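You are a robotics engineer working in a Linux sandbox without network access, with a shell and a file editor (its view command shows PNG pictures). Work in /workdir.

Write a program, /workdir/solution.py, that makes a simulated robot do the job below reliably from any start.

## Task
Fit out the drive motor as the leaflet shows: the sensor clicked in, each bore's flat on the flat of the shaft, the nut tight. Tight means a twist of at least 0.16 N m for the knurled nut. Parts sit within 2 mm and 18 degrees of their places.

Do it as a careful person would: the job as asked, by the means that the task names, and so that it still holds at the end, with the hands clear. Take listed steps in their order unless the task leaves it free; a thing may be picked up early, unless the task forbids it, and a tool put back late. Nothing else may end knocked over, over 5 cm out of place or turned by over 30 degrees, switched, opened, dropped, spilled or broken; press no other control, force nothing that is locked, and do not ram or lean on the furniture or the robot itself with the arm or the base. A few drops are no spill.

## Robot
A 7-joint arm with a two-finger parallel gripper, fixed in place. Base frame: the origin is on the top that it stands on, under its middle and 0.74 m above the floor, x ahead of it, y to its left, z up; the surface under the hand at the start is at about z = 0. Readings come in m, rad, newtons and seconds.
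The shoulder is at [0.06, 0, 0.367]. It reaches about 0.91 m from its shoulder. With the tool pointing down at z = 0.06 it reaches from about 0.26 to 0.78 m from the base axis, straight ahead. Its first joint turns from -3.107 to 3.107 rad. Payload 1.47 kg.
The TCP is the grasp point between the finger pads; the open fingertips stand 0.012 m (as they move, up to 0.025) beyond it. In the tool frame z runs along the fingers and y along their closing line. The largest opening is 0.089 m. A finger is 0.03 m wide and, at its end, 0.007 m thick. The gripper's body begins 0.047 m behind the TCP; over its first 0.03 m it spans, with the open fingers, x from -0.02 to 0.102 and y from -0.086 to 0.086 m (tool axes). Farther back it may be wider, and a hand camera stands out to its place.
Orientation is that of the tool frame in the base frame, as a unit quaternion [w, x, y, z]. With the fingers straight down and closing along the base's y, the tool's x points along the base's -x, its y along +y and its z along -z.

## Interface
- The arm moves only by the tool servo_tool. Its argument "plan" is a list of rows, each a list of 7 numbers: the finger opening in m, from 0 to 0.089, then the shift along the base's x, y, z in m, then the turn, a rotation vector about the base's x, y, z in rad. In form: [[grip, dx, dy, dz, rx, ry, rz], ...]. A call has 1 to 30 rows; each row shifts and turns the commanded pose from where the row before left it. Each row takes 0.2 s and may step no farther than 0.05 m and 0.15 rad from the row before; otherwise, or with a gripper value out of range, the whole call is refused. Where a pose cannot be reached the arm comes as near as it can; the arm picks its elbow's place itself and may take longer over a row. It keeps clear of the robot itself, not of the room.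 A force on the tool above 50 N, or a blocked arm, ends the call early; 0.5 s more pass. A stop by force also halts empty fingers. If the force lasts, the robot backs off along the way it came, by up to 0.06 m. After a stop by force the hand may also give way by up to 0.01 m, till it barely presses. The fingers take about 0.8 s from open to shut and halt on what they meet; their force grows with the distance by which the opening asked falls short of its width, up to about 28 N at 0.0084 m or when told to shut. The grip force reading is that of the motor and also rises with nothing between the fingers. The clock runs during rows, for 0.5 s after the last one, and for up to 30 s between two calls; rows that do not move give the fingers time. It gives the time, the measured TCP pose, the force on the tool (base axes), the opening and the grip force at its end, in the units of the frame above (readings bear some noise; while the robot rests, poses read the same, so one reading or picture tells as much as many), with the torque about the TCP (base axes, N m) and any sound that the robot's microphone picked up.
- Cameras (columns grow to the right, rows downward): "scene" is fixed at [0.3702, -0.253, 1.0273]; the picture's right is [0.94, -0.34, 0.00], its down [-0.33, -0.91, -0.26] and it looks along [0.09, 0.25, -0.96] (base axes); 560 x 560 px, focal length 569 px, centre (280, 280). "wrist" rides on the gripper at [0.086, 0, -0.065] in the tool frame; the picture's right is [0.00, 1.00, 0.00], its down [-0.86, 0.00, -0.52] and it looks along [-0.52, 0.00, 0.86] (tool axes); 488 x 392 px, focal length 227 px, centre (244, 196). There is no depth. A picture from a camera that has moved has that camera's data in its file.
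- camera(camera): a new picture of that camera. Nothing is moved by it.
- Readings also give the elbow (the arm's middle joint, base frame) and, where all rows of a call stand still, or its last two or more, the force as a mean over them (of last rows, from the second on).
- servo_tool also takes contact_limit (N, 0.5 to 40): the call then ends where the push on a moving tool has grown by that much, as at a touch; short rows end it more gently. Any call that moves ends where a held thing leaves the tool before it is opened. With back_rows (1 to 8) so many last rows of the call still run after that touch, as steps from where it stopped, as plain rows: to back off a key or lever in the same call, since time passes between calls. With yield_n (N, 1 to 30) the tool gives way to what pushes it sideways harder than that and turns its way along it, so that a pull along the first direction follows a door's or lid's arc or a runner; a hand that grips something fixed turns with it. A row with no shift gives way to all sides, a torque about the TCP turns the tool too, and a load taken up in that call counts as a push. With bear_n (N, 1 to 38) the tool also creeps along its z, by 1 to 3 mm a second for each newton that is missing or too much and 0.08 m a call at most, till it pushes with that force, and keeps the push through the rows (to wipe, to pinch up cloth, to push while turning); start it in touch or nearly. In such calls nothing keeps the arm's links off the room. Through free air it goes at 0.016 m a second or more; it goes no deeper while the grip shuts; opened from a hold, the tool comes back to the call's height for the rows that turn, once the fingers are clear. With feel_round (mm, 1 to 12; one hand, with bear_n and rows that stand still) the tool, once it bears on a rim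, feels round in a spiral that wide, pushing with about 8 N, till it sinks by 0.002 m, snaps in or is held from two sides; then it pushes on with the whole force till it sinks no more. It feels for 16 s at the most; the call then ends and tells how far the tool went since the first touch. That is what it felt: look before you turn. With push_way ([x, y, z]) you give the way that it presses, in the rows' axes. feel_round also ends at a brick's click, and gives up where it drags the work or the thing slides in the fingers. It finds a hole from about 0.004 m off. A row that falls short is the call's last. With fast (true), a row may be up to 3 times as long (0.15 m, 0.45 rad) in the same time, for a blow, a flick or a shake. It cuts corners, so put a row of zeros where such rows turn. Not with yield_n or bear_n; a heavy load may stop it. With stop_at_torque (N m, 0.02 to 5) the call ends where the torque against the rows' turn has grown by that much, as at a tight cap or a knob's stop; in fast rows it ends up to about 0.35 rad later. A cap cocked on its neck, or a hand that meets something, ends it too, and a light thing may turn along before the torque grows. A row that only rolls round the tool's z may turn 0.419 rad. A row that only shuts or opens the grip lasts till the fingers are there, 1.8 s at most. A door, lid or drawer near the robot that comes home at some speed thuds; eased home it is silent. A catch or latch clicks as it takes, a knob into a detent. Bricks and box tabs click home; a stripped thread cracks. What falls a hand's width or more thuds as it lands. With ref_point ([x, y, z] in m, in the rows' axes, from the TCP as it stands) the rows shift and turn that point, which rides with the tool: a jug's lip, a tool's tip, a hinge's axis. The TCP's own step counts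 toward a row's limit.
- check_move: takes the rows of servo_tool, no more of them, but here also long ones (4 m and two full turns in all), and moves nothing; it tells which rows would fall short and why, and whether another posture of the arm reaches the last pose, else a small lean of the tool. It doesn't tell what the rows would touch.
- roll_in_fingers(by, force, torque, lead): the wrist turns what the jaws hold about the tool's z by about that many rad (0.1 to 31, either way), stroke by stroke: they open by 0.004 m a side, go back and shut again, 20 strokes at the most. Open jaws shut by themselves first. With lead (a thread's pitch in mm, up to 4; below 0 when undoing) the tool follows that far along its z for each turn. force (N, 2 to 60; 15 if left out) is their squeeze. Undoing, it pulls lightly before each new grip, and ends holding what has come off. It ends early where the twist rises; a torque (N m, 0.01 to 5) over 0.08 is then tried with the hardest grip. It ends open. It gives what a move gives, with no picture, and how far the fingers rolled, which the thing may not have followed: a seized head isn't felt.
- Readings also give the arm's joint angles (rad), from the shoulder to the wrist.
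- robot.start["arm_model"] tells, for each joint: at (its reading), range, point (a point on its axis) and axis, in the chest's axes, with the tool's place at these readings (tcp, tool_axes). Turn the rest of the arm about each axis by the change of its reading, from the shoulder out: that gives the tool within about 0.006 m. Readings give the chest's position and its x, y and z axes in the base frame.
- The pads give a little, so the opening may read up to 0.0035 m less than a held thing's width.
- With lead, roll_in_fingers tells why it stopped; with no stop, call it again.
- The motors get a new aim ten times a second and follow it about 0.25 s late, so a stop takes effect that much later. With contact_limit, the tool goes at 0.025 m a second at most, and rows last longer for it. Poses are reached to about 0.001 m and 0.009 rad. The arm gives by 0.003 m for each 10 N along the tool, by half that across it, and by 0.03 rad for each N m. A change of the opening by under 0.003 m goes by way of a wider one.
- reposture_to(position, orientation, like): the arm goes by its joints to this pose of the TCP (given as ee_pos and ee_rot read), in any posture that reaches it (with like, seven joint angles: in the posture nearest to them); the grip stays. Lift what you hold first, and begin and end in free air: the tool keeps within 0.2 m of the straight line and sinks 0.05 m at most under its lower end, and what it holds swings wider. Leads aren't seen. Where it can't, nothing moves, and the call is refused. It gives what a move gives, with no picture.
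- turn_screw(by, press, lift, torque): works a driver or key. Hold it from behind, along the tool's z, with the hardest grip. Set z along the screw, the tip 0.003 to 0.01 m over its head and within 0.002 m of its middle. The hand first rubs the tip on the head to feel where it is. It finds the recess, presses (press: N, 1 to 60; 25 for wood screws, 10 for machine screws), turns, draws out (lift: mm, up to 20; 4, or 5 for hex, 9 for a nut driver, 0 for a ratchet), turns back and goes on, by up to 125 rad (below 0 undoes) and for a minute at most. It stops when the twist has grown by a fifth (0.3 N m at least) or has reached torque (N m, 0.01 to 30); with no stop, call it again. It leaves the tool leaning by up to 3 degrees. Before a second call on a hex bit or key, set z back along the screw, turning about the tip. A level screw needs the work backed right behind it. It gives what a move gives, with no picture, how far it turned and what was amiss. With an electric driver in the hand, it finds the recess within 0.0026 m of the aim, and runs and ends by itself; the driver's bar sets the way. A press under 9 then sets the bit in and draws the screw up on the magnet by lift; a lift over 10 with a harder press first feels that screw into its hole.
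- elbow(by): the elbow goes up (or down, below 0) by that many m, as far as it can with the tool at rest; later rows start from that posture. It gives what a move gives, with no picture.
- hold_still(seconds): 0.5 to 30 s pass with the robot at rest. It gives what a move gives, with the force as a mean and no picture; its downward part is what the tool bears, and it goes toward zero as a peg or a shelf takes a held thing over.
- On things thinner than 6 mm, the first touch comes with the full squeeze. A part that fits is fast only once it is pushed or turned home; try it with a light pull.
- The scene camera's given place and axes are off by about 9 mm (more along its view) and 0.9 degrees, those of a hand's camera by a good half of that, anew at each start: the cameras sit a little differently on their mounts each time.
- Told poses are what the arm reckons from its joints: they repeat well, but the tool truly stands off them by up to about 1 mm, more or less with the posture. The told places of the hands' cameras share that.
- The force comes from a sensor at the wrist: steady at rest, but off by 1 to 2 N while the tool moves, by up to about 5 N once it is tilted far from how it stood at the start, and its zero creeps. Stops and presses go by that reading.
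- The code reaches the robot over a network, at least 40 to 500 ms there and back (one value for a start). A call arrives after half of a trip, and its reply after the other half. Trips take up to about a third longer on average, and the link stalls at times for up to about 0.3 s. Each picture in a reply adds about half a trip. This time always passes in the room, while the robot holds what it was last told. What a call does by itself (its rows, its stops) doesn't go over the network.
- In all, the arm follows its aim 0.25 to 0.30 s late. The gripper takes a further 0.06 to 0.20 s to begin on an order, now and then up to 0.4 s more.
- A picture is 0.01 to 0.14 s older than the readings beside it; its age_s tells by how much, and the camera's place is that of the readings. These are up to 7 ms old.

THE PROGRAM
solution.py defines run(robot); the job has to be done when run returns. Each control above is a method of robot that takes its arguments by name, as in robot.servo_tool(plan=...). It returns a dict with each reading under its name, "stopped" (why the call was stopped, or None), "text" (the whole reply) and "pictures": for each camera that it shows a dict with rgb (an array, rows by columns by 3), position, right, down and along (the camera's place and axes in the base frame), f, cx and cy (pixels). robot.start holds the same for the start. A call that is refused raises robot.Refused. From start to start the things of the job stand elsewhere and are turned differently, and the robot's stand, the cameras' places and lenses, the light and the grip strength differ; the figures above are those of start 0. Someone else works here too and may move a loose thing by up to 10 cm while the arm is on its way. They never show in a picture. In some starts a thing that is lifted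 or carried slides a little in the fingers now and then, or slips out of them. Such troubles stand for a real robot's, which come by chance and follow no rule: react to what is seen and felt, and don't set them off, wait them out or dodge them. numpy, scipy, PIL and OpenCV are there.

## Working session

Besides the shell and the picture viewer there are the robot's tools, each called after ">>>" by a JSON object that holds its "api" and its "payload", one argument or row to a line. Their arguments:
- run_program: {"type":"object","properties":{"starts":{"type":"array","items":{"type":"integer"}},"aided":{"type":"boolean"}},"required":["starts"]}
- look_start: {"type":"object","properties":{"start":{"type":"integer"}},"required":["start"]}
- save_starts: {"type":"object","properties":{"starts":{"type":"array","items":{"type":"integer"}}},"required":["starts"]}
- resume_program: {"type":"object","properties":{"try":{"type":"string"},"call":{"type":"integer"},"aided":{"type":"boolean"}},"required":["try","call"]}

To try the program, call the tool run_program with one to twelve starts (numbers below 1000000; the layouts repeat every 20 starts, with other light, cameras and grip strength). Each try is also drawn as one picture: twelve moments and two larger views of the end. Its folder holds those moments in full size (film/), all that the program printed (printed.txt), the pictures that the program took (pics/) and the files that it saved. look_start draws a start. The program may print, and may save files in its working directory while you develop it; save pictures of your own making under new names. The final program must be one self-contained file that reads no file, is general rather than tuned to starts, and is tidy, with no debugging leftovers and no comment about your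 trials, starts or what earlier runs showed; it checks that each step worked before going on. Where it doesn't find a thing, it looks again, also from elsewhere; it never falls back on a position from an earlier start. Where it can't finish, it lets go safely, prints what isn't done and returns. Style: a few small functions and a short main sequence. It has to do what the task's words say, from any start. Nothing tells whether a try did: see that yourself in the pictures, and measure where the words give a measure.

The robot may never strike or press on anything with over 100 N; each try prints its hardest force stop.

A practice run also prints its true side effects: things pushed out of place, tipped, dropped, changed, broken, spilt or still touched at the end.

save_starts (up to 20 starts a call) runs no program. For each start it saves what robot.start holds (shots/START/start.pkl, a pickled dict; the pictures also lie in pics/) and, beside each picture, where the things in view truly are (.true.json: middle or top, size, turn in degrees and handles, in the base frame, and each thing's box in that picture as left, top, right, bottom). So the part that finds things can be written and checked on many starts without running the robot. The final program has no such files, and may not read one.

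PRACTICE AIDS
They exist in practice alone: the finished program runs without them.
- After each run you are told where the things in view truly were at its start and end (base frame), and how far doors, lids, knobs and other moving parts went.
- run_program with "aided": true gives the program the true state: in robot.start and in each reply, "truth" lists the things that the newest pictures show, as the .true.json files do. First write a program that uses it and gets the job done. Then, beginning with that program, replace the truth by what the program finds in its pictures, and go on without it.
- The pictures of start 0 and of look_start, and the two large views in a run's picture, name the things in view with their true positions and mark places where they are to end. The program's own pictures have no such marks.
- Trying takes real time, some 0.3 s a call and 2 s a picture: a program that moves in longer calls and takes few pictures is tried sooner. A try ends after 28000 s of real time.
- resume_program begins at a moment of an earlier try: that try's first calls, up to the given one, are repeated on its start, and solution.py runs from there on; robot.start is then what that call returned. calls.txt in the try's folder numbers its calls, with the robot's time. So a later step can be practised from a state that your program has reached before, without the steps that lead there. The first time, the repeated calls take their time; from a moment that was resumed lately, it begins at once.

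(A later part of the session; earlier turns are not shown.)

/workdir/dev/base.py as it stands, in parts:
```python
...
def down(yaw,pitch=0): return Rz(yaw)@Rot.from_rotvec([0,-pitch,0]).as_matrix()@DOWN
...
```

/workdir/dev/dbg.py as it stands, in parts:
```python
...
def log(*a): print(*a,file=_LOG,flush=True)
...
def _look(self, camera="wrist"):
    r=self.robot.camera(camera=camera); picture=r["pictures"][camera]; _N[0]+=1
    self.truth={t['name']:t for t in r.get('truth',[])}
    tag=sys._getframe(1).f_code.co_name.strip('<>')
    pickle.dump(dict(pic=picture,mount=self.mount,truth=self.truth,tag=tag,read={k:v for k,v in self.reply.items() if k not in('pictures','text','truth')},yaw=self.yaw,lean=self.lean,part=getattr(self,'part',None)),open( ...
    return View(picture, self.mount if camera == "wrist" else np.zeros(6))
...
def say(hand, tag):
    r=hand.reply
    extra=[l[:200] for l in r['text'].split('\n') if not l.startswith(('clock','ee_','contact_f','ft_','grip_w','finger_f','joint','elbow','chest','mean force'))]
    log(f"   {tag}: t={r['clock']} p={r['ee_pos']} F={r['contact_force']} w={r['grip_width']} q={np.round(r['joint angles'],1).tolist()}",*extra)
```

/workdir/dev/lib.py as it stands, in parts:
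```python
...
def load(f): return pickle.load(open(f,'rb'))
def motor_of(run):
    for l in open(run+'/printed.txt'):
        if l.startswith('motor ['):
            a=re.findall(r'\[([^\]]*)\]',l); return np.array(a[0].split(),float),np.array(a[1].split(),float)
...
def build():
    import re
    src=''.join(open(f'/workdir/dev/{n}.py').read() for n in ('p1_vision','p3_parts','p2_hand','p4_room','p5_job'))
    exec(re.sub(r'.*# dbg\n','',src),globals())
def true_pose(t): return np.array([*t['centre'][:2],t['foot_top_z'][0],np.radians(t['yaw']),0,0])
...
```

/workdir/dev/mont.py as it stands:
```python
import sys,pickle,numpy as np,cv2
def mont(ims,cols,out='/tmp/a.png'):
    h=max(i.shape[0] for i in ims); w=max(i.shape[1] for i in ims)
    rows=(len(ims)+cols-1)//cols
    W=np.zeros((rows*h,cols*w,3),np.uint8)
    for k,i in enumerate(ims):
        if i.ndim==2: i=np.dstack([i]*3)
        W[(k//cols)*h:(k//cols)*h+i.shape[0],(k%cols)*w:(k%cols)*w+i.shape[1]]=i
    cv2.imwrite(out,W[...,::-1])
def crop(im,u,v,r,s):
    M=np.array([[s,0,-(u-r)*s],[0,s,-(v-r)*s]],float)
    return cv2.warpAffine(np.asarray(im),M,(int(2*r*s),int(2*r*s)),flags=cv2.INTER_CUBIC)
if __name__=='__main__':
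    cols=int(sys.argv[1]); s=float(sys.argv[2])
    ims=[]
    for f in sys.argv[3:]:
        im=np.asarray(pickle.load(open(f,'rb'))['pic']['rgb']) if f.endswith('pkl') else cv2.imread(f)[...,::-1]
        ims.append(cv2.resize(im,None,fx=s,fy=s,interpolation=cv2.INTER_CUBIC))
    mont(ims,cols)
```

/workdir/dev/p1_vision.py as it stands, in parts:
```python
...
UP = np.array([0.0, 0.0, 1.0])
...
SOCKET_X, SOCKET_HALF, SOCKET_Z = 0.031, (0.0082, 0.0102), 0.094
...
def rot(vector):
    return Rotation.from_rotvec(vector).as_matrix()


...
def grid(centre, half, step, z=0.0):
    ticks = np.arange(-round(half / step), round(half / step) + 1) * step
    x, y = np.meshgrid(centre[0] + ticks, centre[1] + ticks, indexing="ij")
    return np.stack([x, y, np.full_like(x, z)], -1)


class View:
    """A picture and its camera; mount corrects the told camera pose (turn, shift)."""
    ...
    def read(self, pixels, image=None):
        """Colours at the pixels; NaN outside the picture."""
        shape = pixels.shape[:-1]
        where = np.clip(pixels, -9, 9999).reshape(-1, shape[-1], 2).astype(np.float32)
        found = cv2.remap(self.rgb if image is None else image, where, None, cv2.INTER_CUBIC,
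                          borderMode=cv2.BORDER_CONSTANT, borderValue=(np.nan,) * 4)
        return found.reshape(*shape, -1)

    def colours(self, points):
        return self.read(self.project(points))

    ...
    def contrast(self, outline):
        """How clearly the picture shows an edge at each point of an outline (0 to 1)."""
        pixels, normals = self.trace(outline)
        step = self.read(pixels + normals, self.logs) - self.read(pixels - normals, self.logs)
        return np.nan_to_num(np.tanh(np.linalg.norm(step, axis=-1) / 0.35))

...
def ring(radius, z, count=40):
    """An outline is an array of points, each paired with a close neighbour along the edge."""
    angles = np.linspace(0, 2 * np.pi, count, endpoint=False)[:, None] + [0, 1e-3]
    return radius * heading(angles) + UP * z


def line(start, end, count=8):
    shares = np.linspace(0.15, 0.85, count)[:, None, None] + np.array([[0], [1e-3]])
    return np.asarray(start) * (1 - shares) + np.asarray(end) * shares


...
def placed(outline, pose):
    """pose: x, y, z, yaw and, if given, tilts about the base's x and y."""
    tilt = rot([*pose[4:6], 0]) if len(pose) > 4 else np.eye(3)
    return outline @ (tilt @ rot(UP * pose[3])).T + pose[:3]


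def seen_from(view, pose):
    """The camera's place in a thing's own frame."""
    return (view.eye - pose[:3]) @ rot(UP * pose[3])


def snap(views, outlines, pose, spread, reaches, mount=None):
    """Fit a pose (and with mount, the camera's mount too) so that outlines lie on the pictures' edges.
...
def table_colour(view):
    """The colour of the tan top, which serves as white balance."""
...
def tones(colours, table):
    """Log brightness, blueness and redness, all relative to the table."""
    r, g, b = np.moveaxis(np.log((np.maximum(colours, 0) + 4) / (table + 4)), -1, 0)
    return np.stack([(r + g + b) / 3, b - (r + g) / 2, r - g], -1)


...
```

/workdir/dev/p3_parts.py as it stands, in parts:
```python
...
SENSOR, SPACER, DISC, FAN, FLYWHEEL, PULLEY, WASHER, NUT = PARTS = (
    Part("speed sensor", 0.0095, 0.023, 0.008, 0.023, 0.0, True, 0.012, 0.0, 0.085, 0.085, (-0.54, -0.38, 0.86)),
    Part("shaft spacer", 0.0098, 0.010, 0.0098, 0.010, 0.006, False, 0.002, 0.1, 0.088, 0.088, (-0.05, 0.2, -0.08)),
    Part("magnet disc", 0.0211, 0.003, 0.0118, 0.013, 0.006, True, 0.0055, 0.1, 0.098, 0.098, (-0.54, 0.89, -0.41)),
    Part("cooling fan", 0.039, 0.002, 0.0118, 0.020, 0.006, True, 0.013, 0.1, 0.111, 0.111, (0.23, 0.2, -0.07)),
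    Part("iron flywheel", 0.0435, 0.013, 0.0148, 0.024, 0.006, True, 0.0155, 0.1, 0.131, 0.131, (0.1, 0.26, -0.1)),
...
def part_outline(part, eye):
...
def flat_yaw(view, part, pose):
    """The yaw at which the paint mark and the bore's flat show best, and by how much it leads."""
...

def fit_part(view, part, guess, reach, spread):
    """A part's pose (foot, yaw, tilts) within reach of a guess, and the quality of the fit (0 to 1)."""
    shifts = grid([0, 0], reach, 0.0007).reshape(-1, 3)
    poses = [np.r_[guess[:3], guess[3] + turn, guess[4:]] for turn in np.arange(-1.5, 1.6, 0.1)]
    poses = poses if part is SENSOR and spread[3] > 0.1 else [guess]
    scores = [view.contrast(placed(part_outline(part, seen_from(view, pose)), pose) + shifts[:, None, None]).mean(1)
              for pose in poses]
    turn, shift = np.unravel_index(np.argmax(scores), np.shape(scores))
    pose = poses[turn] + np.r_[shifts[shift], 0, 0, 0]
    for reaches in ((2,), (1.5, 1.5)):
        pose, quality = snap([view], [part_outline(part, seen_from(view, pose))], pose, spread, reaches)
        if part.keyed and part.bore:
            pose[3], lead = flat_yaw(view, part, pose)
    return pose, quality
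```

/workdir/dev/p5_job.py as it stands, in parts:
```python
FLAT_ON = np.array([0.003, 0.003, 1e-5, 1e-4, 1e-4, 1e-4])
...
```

View /tmp/a.png

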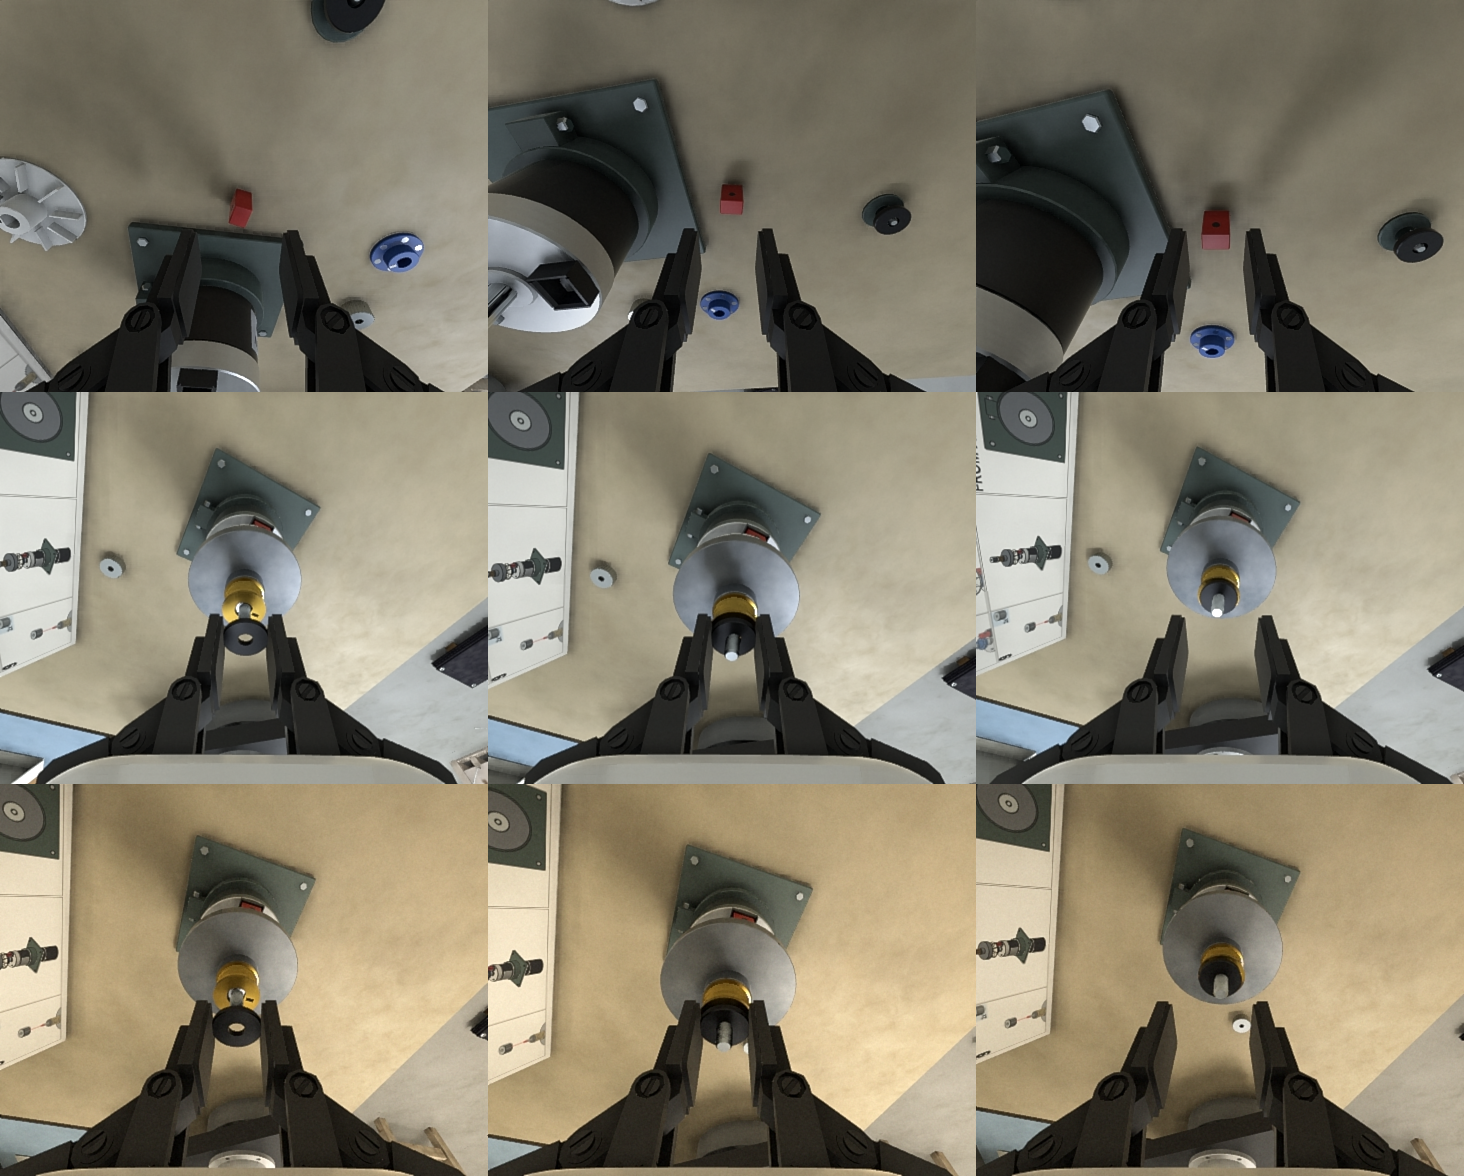

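```bash
cd /workdir && python3 - <<'E'
exec(open('dev/lib.py').read()); build()
ims=[]
for f in ['016_start5/d_016','016_start5/d_014','016_start5/d_009']:
    d=load(glob.glob('runs/'+f+'*')[0]); v=View(d['pic'],d['mount']); r=d['read']
    A=Rotation.from_quat(np.roll(r['ee_rot'],-1)).as_matrix()
    y,z=np.meshgrid(np.arange(-0.1,0.02,0.00025),np.arange(0.04,-0.08,-0.00025))
    P=np.stack([y*0+0.012,y,z],-1)@A.T+r['ee_pos']
    im=np.ascontiguousarray((np.clip(np.nan_to_num(v.colours(P),nan=255)/255,0,1)**0.5*255).astype(np.uint8))
    for k in range(0,481,40): cv2.line(im,(k,0),(k,480),(0,255,0) if k!=400 else (255,0,0),1); cv2.line(im,(0,k),(480,k),(0,255,0) if k!=160 else (255,0,0),1)
    cv2.putText(im,str(r['grip_width']),(5,20),0,0.7,(255,0,0),2); ims.append(im)
mont(ims,3)
E
cat > /tmp/slide.py <<'E'
exec(open('dev/lib.py').read()); build()
names={p.name:p for p in PARTS}
from collections import defaultdict
R=defaultdict(list)
for run in sorted(glob.glob('runs/01[56]_*')):
    fs=sorted(glob.glob(run+'/d_*_look.pkl'))
    for a,b in zip(fs,fs[1:]):
        A,B=load(a),load(b)
        if int(b.split('d_')[-1][:3])!=int(a.split('d_')[-1][:3])+1 or A['part'] not in B['truth'] or A['part'] not in A['truth']: continue
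        part=names[A['part']]; va,vb=View(A['pic'],A['mount']),View(B['pic'],B['mount'])
        ta,tb=true_pose(A['truth'][part.name]),true_pose(B['truth'][part.name])
        pa,q=fit_part(va,part,ta,0.003,FLAT_ON)
        turn=vb.axes@va.axes.T
        def ride(p): return np.r_[vb.eye+turn@(p[:3]-va.eye),p[3]+np.arctan2(turn[1,0],turn[0,0]),Rotation.from_matrix(turn@rot([*p[4:],0])@rot(UP*np.arctan2(turn[1,0],turn[0,0])).T).as_rotvec()[:2]]
        S=np.array([0.004,0.004,0.004,1e-4,0.05,0.05])
        fa,_=fit_part(va,part,pa,0.0007,S)
        pb=ride(pa); fb,qb=fit_part(vb,part,ride(fa),0.008,S); gb,_=fit_part(vb,part,pb,0.008,FLAT_ON)
        H=rot(UP*B['yaw'])
        true=(tb[:3]-ride(ta)[:3])@H*1000; est=(fb[:3]-ride(fa)[:3])@H*1000
        print(run[5:],part.name[-6:],'true',true.round(1),B['truth'][part.name]['tilt'],'| free',est.round(1),np.degrees((fb[4:]-ride(fa)[4:])@H[:2,:2]).round(1),round(qb,2),'| fixed',((gb[:3]-pb[:3])@H*1000).round(1),'| bias',((fa[:3]-pa[:3])@rot(UP*A['yaw'])*1000).round(1),np.degrees(fa[4:]@rot(UP*A['yaw'])[:2,:2]).round(1))
E
python3 /tmp/slide.py | sort -k2,2 -s | cut -c5-
```

```text
start1 ed nut true [ 0.1 -0.3 -0.4] 0 | free [-0.  0. -0.] [-0.2  0.1] 1.0 | fixed [-0.  0. -0.] | bias [-0.7 -0.  -0.5] [-0.2  0.3]
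start2 ed nut true [-1.6 -0.6  0.3] 0 | free [0.7 0.  0.3] [-0.3  0.3] 0.95 | fixed [ 0.1  0.1 -0. ] | bias [-2.1  0.1 -1.1] [ 0.3 -0.4]
start2 ed nut true [0.8 1.2 0.1] 0 | free [ 0.4 -0.3  0.4] [-1.1  0.3] 0.92 | fixed [-0. -0. -0.] | bias [-1.6  0.2 -1.3] [1.  0.6]
start10 ed nut true [-0.7  0.5 -0.3] 0 | free [0.8 0.2 0.4] [ 0.6 -1.1] 0.77 | fixed [ 0. -0. -0.] | bias [-2.4 -0.3 -1.7] [-1.5  2.8]
start11 ed nut true [-0.5 -0.9 -1.2] 0 | free [-0.7  0.  -2.1] [-0.5  0.3] 0.97 | fixed [ 1.6 -0.1 -0. ] | bias [ 0.3 -0.   0.2] [ 0.  -0.1]
start4 ed nut true [-0.  -0.4 -0.1] 0 | free [-0.4 -0.1 -0.3] [-0.1  0.3] 0.86 | fixed [ 0.  -0.1 -0. ] | bias [-1.3 -0.1 -1.1] [0.1 0.6]
start6 ed nut true [0.8 0.6 0.2] 0 | free [ 0.2 -0.   0.1] [ 0.2 -0.6] 1.0 | fixed [-0.  -0.1 -0. ] | bias [-1.3 -0.1 -0.9] [-0.3  1.5]
start7 ed nut true [-0.4 -0.6  0.2] 0 | free [ 0.  -0.1  0.1] [-0.2  0. ] 0.84 | fixed [-0.1  0.  -0. ] | bias [-1.4  0.2 -1.1] [0.9 1.1]
start9 ed nut true [-0.3  0.3 -0.3] 0 | free [ 1.4 -0.1  0.7] [-0.5 -2. ] 0.95 | fixed [0.1 0.  0. ] | bias [-2.5  0.2 -1.5] [0.6 3.2]
start1 ng fan true [-2.5  1.3 -0.2] 0 | free [ 0.5 -0.   0.4] [-0.2  0.1] 0.59 | fixed [0.  0.1 0. ] | bias [ 0.4 -0.   0.5] [-0.1  0.1]
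start2 ng fan true [-1.2 -0.9 -0.4] 0 | free [0.6 0.  0.4] [ 0.2 -1.3] 0.73 | fixed [-0.1 -0.1  0. ] | bias [ 0.1 -0.   0.1] [-0.  0.]
start10 ng fan true [ 0.3  1.8 -0.6] 1 | free [0.5 0.  0.4] [-0.2 -0.1] 0.71 | fixed [-0.   0.2  0. ] | bias [ 0.4 -0.1  0.6] [-0.1  0.1]
start11 ng fan true [ 3.8 -1.3 -2.1] 3 | free [ 2.4 -0.   0.1] [0.1 2.6] 0.76 | fixed [ 3.1 -0.   0. ] | bias [ 0.5 -0.   0.6] [0. 0.]
start4 ng fan true [0.4 2.4 0.4] 0 | free [0.7 0.2 0.6] [-0.  -0.3] 0.76 | fixed [-0.1  0.1  0. ] | bias [0.4 0.1 0.5] [0.1 0.1]
start6 ng fan true [-0.6  0.8 -0.5] 0 | free [0.7 0.  0.5] [ 0.1 -0.2] 0.73 | fixed [ 0. -0.  0.] | bias [0.5 0.  0.7] [0.1 0.1]
start7 ng fan true [-2.8  0.4 -0.2] 0 | free [0.7 0.  0.5] [-0.  -0.5] 0.64 | fixed [0. 0. 0.] | bias [ 0.8 -0.1  0.9] [-0.1  0.1]
start9 ng fan true [ 1.5 -1.7 -0.1] 0 | free [ 0.4 -0.   0.3] [-0.3 -0.2] 0.78 | fixed [0.1 0.1 0. ] | bias [0.5 0.1 0.7] [0.4 0.1]
start1 pulley true [-1.7 -0.1 -0.4] 0 | free [-0.8  0.1 -0.4] [0.3 0.9] 0.92 | fixed [ 0.  0. -0.] | bias [-0.7  0.  -0.5] [0.1 0.2]
start2 pulley true [ 0.2 -0.2 -0. ] 0 | free [ 0.6 -0.2  0.3] [-0.6 -0.4] 0.88 | fixed [ 0.1  0.  -0. ] | bias [-0.6  0.2 -0.6] [ 0.5 -0.2]
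start10 pulley true [ 0.   0.3 -0.4] 0 | free [ 0.5 -0.   0.4] [-0.  -0.2] 0.91 | fixed [0. 0. 0.] | bias [-0.4 -0.  -0.3] [-0.1  0.3]
start11 pulley true [-0.2  0.3  0.1] 0 | free [-0.2  0.1 -0.2] [0.3 0.2] 0.89 | fixed [0. 0. 0.] | bias [-0.2  0.  -0.1] [0.  0.1]
start4 pulley true [-0.7 -2.5 -0.2] 1 | free [2.2 0.3 1.6] [ 0.2 -1.5] 0.84 | fixed [-0.1  0.1 -0. ] | bias [-1.3 -0.1 -0.9] [-0.   0.6]
start6 pulley true [ 0.   0.  -0.6] 0 | free [ 0.6 -0.   0.2] [-0.  -0.8] 0.89 | fixed [ 0.1 -0.  -0. ] | bias [-0.3 -0.  -0.1] [-0.   0.6]
start7 pulley true [-0.7 -0.5  0.7] 0 | free [ 1.5 -0.   0.9] [-0.  -1.1] 0.81 | fixed [ 0. -0. -0.] | bias [-0.9 -0.1 -0.6] [-0.3  0.7]
start9 pulley true [ 1.1 -0.7 -0.6] 0 | free [ 2.4 -0.1  1.5] [-0.4 -1.5] 0.83 | fixed [ 0.1  0.  -0. ] | bias [0.3 0.  0.2] [ 0.  -0.2]
start1 sensor true [1.4 0.9 0.1] 0 | free [-2.9 -0.8 -4.1] [-3.6 -4. ] 0.81 | fixed [ 0.7  0.  -0. ] | bias [-1.1  0.2 -0. ] [0.4 4. ]
start2 sensor true [-1.1  0.3 -1.1] 0 | free [ 4.4 -0.4  1.6] [-1.1 -9.3] 0.77 | fixed [ 2.  -1.2 -0. ] | bias [ 3.5 -0.7  0.9] [-2.1 -6.3]
start3 sensor true [ 0.4  0.2 -0.2] 1 | free [ 0.3 -0.4  1.1] [-1.3  5. ] 0.9 | fixed [-0.9 -0.6 -0. ] | bias [-3.7  0.  -4.4] [ 0.6 -7.1]
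start10 sensor true [-0.8  0.3  0.8] 0 | free [ 0.  -0.6  0.3] [-1.5  0.6] 0.79 | fixed [-0.1  0.1 -0. ] | bias [-1.9  0.7 -2.5] [ 1.1 -0.7]
start11 sensor true [ 1.1  0.3 -0.2] 0 | free [-0.1 -0.5 -0.6] [-2.5 -4. ] 0.88 | fixed [-0.  -0.2 -0. ] | bias [-2.1  0.3 -2.8] [ 2.4 -2.6]
start11 sensor true [ 0.7  0.1 -0.3] 1 | free [-0.   0.1 -0.4] [ 0.2 -2.5] 0.92 | fixed [ 0.   0.1 -0. ] | bias [-3.   0.2 -4.5] [ 0.3 -3.2]
start11 sensor true [ 0.6  0.  -2.8] 0 | free [ 2.7 -0.3  1.4] [0.  4.1] 0.77 | fixed [ 2.2  0.3 -0. ] | bias [-5.1  0.9 -5.1] [ 1.3 -2. ]
start4 sensor true [-1.2  0.4 -0.6] 0 | free [-0.6  0.6 -2.1] [ 1.7 -2.5] 0.81 | fixed [ 0.7  0.2 -0. ] | bias [-1.2 -0.2 -0.7] [-0.3  3.8]
start6 sensor true [-0.2 -0.8  0.2] 1 | free [ 0.4 -0.2  0.6] [-0.5  0.9] 0.88 | fixed [-1.  0. -0.] | bias [-0.9 -0.1  0.8] [-0.5  5.6]
start7 sensor true [-0.1 -0.3  0.4] 0 | free [ 0.5 -1.   1.2] [-2.4  2.5] 0.81 | fixed [-1.1 -0.   0. ] | bias [-0.1 -0.2  1.6] [-0.9  6.3]
start8 sensor true [ 1.3 -0.9  0.2] 0 | free [0.5 0.1 0.4] [0.6 0.1] 0.85 | fixed [-0.9 -0.  -0. ] | bias [-4.2  0.5 -4.1] [-0.2 -2.8]
start9 sensor true [-1.   1.4 -0.2] 0 | free [-0.2  0.3 -0.3] [ 0.7 -0.7] 0.85 | fixed [-1.1  0.  -0. ] | bias [-3.8 -0.3 -3.2] [ 0.2 -0.3]
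start1 spacer true [ 0.5 -0.1  0.8] 0 | free [-1.6 -0.3 -1.4] [-0.7  1. ] 0.95 | fixed [ 0. -0.  0.] | bias [1.6 0.3 1.6] [ 0.9 -0.3]
start2 spacer true [ 0.1  0.6 -0. ] 1 | free [ 0.7 -0.   0.8] [-0.  -0.2] 1.0 | fixed [-0.1 -0.   0. ] | bias [-0.3 -0.  -0.3] [-0.1  0.1]
start10 spacer true [-0.1 -0.5 -0. ] 0 | free [ 0.5 -0.   0.3] [ 0.1 -1.3] 0.78 | fixed [-0.1 -0.1 -0. ] | bias [-1.7 -0.1 -1.4] [-0.2  1.7]
start11 spacer true [-0.6  0.9 -0.2] 0 | free [-0.3  0.1 -0.2] [0.5 0.5] 0.98 | fixed [-0.  0.  0.] | bias [-0.4  0.  -0.3] [-0.1  0.3]
start4 spacer true [0.1 0.2 0.1] 0 | free [0.2 0.1 0.2] [ 0.5 -0.4] 0.89 | fixed [-0.1  0.  -0. ] | bias [-0.7 -0.  -0.5] [0.  0.6]
start6 spacer true [ 0.1 -0.4  0.4] 1 | free [-0.9 -0.2 -0.8] [-0.7  0.4] 0.92 | fixed [ 0.  -0.1 -0. ] | bias [0.4 0.  0.4] [ 0.3 -0. ]
start7 spacer true [0.5 2.  0.1] 0 | free [-3.2  0.3 -2.7] [0.4 2.1] 0.77 | fixed [ 0.   0.2 -0. ] | bias [ 0.9 -0.1  0.8] [-0.3 -0.2]
start8 spacer true [ 0.2 -1.  -0.1] 0 | free [-0.6  0.1 -0.4] [0.1 0.4] 0.89 | fixed [-0.1 -0.  -0. ] | bias [-0.  0. -0.] [0.2 0. ]
start9 spacer true [0.1 0.3 0.2] 0 | free [-0.3 -0.3 -0.1] [-0.7  0.3] 0.98 | fixed [-0.1 -0.2  0. ] | bias [-0.2  0.1 -0.2] [0.6 0.2]
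start1 t disc true [-2.5  0.1 -0.5] 1 | free [2.3 0.1 2.4] [-0.3 -0.4] 0.67 | fixed [0.1 0.2 0. ] | bias [-0.4 -0.1 -0.2] [-0.4  0.8]
start2 t disc true [-1.1 -0.1  0. ] 1 | free [2.1 1.  1.9] [ 4.5 -1.1] 0.61 | fixed [ 0.2 -0.   0. ] | bias [-0.3 -0.8  0.1] [-3.3  1.6]
start10 t disc true [-0.5  0.7 -0.3] 0 | free [ 1.4 -0.2  1. ] [-0.9 -1.9] 0.67 | fixed [0.  0.1 0. ] | bias [-1.1 -0.  -0.8] [-0.4  1.7]
start11 t disc true [ 0.6 -1.5 -0.6] 1 | free [4.  0.2 3.8] [1.6 0.2] 0.62 | fixed [0.1 0.1 0. ] | bias [-0.7  0.  -0.6] [-0.   0.6]
start4 t disc true [ 0.8 -0.3  0.7] 0 | free [-0.7  0.1 -0.4] [0.7 0.5] 0.68 | fixed [-0.1 -0.   0. ] | bias [-0.1  0.2 -0.1] [1.  0.2]
start6 t disc true [ 1.2 -1.4 -0. ] 0 | free [4.3 0.1 3.7] [ 0.  -2.3] 0.58 | fixed [0.  0.1 0. ] | bias [-1.2 -0.1 -0.7] [-0.6  1.8]
start7 t disc true [-0.7 -2.1 -0.7] 1 | free [-0.3 -0.1  0.2] [-1.4  2.2] 0.59 | fixed [-0.   0.1  0. ] | bias [2.8 0.2 2.3] [ 0.8 -2.3]
start9 t disc true [ 1.3 -0.1  0.1] 0 | free [ 0.9 -0.3  0.7] [-1.3 -0.4] 0.59 | fixed [0.1 0.1 0. ] | bias [-1.7  0.3 -1.1] [0.9 2.4]
start1 washer true [-0.1  0.4 -0.2] 0 | free [-0.5  0.1 -0.4] [0.6 0.4] 0.8 | fixed [ 0.  -0.1 -0. ] | bias [-1.5  0.  -1.6] [-0.2  0.6]
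start2 washer true [ 0.5 -0.4  0.5] 0 | free [ 0.2 -0.   0.3] [0.  2.1] 0.7 | fixed [ 0.1 -0.1  0. ] | bias [-1.7 -0.1 -1.8] [-0.  -0.1]
start10 washer true [-0.7 -0.9 -0.4] 1 | free [ 1.  -0.1  0.8] [-0.7  0.5] 0.73 | fixed [ 0.1 -0.2  0. ] | bias [-1.  -0.  -0.9] [-1.2 -0.1]
start11 washer true [-0.2  1.2 -0.6] 1 | free [1.7 0.1 1.7] [ 1.1 -1.4] 0.86 | fixed [-0.   0.1 -0. ] | bias [-2.4  0.1 -2.4] [0.3 1.2]
start4 washer true [ 0.   0.4 -0.6] 0 | free [1.  0.1 1.1] [ 0.2 -0.7] 0.89 | fixed [-0.1 -0.1 -0. ] | bias [-1.5 -0.1 -1.4] [0.4 0.7]
start6 washer true [0.9 0.4 0.3] 1 | free [1.  0.2 1. ] [ 0.6 -0.8] 0.81 | fixed [ 0.  -0.1 -0. ] | bias [-2.  -0.2 -2.1] [-1.3  1.2]
start7 washer true [ 0.2 -1.2  0. ] 1 | free [0.9 0.1 0.6] [0.1 1.6] 0.53 | fixed [0.2 0.  0. ] | bias [-1.7 -0.  -1.5] [-0.8 -0.2]
start9 washer true [ 0.5 -0.2 -0.3] 0 | free [ 0.4 -0.   0.5] [-0.2 -0. ] 0.94 | fixed [-0.1 -0.  -0. ] | bias [-1.6 -0.  -1.4] [-0.4  0.3]
start1 ywheel true [ 0.1  0.6 -0.3] 0 | free [ 0. -0. -0.] [-0.1 -0.3] 0.71 | fixed [-0. -0.  0.] | bias [ 0.8 -0.   0.8] [0.  0.1]
start2 ywheel true [ 0.4 -1.7 -1.8] 2 | free [1.4 0.1 0.7] [ 0.3 -1.9] 0.58 | fixed [ 0.1  0.1 -0. ] | bias [0.1 0.  0.2] [0.  0.1]
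start10 ywheel true [ 1.   0.7 -2.6] 3 | free [ 0.8  0.1 -0.3] [ 0.3 -2.7] 0.85 | fixed [-0.1 -0.   0. ] | bias [0.9 0.1 0.9] [ 0.3 -0.1]
start11 ywheel true [-0.3 -0.6 -0.7] 1 | free [0.1 0.1 0. ] [ 0.1 -0.3] 0.72 | fixed [-0. -0.  0.] | bias [0.6 0.  0.5] [0.1 0. ]
start4 ywheel true [  2.3  -0.5 -10.2] 7 | free [ 1.5  0.1 -3.1] [ 0.8 -4.2] 0.54 | fixed [ 3.7 -0.1 -0. ] | bias [0.9 0.1 0.5] [ 0.1 -0.2]
start4 ywheel true [ 0.4  0.2 -0.3] 0 | free [-0.5 -0.3 -0.3] [-0.4 -0. ] 0.83 | fixed [-0.1 -0.   0. ] | bias [0.6 0.3 0.6] [0.4 0.1]
start6 ywheel true [-0.8  0.1  0.1] 0 | free [ 0.1 -0.1  0. ] [-0.4 -0.4] 0.68 | fixed [0. 0. 0.] | bias [0.8 0.1 0.8] [ 0.2 -0. ]
start7 ywheel true [-0.9  0.3 -1.2] 1 | free [-0.4  0.1 -0.8] [ 0.6 -2. ] 0.66 | fixed [-0. -0. -0.] | bias [ 1.5 -0.   1.3] [-0.5  0.2]
start9 ywheel true [-1.7  0.1 -0.1] 0 | free [-0.2  0.  -0.1] [ 0.2 -0. ] 0.6 | fixed [ 0. -0.  0.] | bias [ 1.5 -0.   1.2] [-0.1  0. ]
```

View /tmp/a.png

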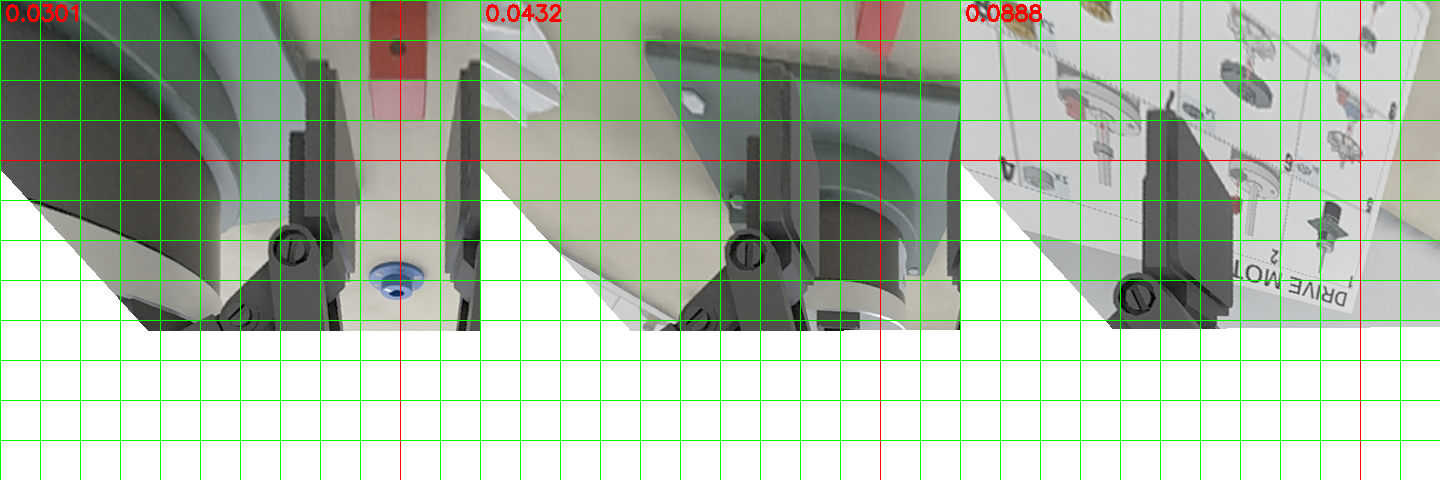

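```bash
cd /workdir && python3 - <<'E'
s=open('/workdir/dev/p3_parts.py').read()
a=s.index('def fit_part')
s=s[:a]+'''def level(reach):
    """A search over a level surface: the shifts to try, and the doubt in each number of a pose."""
    return grid([0, 0], reach, 0.0007).reshape(-1, 3), np.array([0.003, 0.003, 1e-6, 1e-4, 1e-4, 1e-4])


def plumb(low, high, play=1e-6):
    """The same for a search up and down."""
    return np.arange(low, high, 0.0005)[:, None] * UP, np.array([play, play, 0.003, 1e-4, 1e-4, 1e-4])


def fit_part(view, part, guess, search, turns=(0.0,)):
    """A part's pose (foot, yaw, tilts) near a guess, and the quality of the fit (0 to 1)."""
    shifts, spread = search
    poses = [guess + [0, 0, 0, turn, 0, 0] for turn in turns]
    scores = [view.contrast(placed(part_outline(part, seen_from(view, pose)), pose) + shifts[:, None, None]).mean(1)
              for pose in poses]
    turn, shift = np.unravel_index(np.argmax(scores), np.shape(scores))
    pose, spread = poses[turn] + np.r_[shifts[shift], 0, 0, 0], spread + [0, 0, 0, 0.2 * (len(turns) > 1), 0, 0]
    for reaches in ((2,), (1.5, 1.5)):
        pose, quality = snap([view], [part_outline(part, seen_from(view, pose))], pose, spread, reaches)
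        if part.keyed and part.bore:
            pose[3], lead = flat_yaw(view, part, pose)
    return pose, quality
'''
open('/workdir/dev/p3_parts.py','w').write(s)
s=open('/workdir/dev/lib.py').read()
s=s.replace("for l in open(run+'/printed.txt'):","for l in open(run+'/log.txt' if glob.glob(run+'/log.txt') else run+'/printed.txt'):")
open('/workdir/dev/lib.py','w').write(s)
E
cat > /tmp/seat.py <<'E'
exec(open('dev/lib.py').read()); build()
from collections import defaultdict
R=defaultdict(list)
for run in sorted(glob.glob('runs/01[456]_*')):
    motor,_=motor_of(run); last={}
    for f in sorted(glob.glob(run+'/d_*_fit_on.pkl')): last[load(f)['part']]=f
    for k,part in enumerate(PARTS):
        if part.name not in last: continue
        d=load(last[part.name]); v=View(d['pic'],d['mount'])
        for kind,p in (('pos',part),('neg',PARTS[k+1] if k<7 else None)):
            if p is None: continue
            g=np.r_[placed(np.array([SOCKET_X*(p is SENSOR),0,p.seat]),motor),motor[3],0,0]
            pose,q=fit_part(v,p,g,plumb(-0.003,0.003))
            o=placed(ring(0.5*(p.hub+p.bore)+0.001,p.height,24)[:,0],pose); o=o[(o[:,:2]-pose[:2])@(v.eye-pose[:3])[:2]>0]
            tone=np.median(tones(v.colours(o),table_colour(v)),0)
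            c=v.contrast(placed(part_outline(p,seen_from(v,pose)),pose)).mean()
            pose2,q2=fit_part(v,p,g,plumb(-0.003,0.197-p.seat))
            R[k+(kind=='neg'),kind].append([(pose[2]-p.seat)*1000,q,c,*tone,(pose2[2]-p.seat)*1000,q2])
for k in sorted(R):
    a=np.array(R[k]); print(PARTS[k[0]].name[-6:],k[1],len(a),'min',a.min(0).round(2),'max',a.max(0).round(2))
E
python3 /tmp/seat.py
```

```text
sensor pos 12 min [-5.19  0.17  0.7  -1.04 -0.54  0.79 -5.19  0.17] max [ 0.27  0.65  0.93 -0.3  -0.23  1.07  0.27  0.65]
spacer neg 12 min [-5.24  0.19  0.34  0.06  0.23 -0.1  -4.73  0.16] max [ 3.31  0.42  0.57  0.48  0.26 -0.09 68.06  0.42]
spacer pos 11 min [-1.23  0.48  0.66 -0.34  0.22 -0.11 -1.23  0.44] max [ 1.22  0.7   0.86  0.64  0.28 -0.09  3.49  0.7 ]
t disc neg 11 min [-6.58  0.16  0.37 -0.09  0.23 -0.11  8.05  0.17] max [ 3.09  0.3   0.49  0.63  0.28 -0.08 33.48  0.29]
t disc pos 10 min [-1.21  0.53  0.72 -0.67  0.75 -0.57 -1.21  0.53] max [ 0.98  0.73  0.86 -0.44  1.06 -0.31  0.98  0.73]
ng fan neg 10 min [-6.74  0.16  0.4  -0.88  0.71 -0.56 -6.74  0.16] max [ 4.13  0.28  0.57 -0.27  1.04 -0.27  4.06  0.28]
ng fan pos 10 min [-1.76  0.4   0.5   0.22  0.21 -0.08 -1.76  0.4 ] max [ 0.8   0.61  0.66  0.38  0.23 -0.07  0.8   0.61]
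ywheel neg 10 min [-3.97  0.15  0.25 -0.01  0.2  -0.09 -3.15  0.14] max [ 3.62  0.24  0.38  0.25  0.23 -0.07 18.94  0.27]
ywheel pos 10 min [-0.8   0.5   0.64 -0.3   0.27 -0.12 -0.8   0.5 ] max [ 0.87  0.73  0.8   0.19  0.3  -0.11  0.87  0.73]
pulley neg 10 min [-3.99  0.12  0.3  -0.44  0.26 -0.12 -3.99  0.12] max [-1.16  0.34  0.52  0.25  0.3  -0.11 -1.16  0.34]
pulley pos 10 min [-1.27  0.44  0.66 -0.56 -0.78  0.01 -1.27  0.44] max [ 0.4   0.78  0.82  0.37 -0.46  0.15  0.4   0.78]
washer neg 10 min [-3.62  0.16  0.42 -0.6  -0.76 -0.02 -2.4   0.19] max [-1.28  0.36  0.61  0.4  -0.39  0.15  6.75  0.36]
washer pos 9 min [-1.    0.22  0.49 -1.7  -0.54 -0.11 -1.    0.22] max [0.64 0.73 0.86 0.23 0.3  0.1  0.64 0.73]
ed nut neg 9 min [-0.98  0.17  0.39 -1.32 -0.12 -0.11 -0.98  0.17] max [ 0.28  0.44  0.51  0.22  0.29 -0.02  0.28  0.44]
ed nut pos 9 min [-0.2   0.56  0.74 -0.07  0.19 -0.12 -0.2   0.56] max [ 1.1   0.69  0.96  0.81  0.31 -0.04  1.1   0.69]
```

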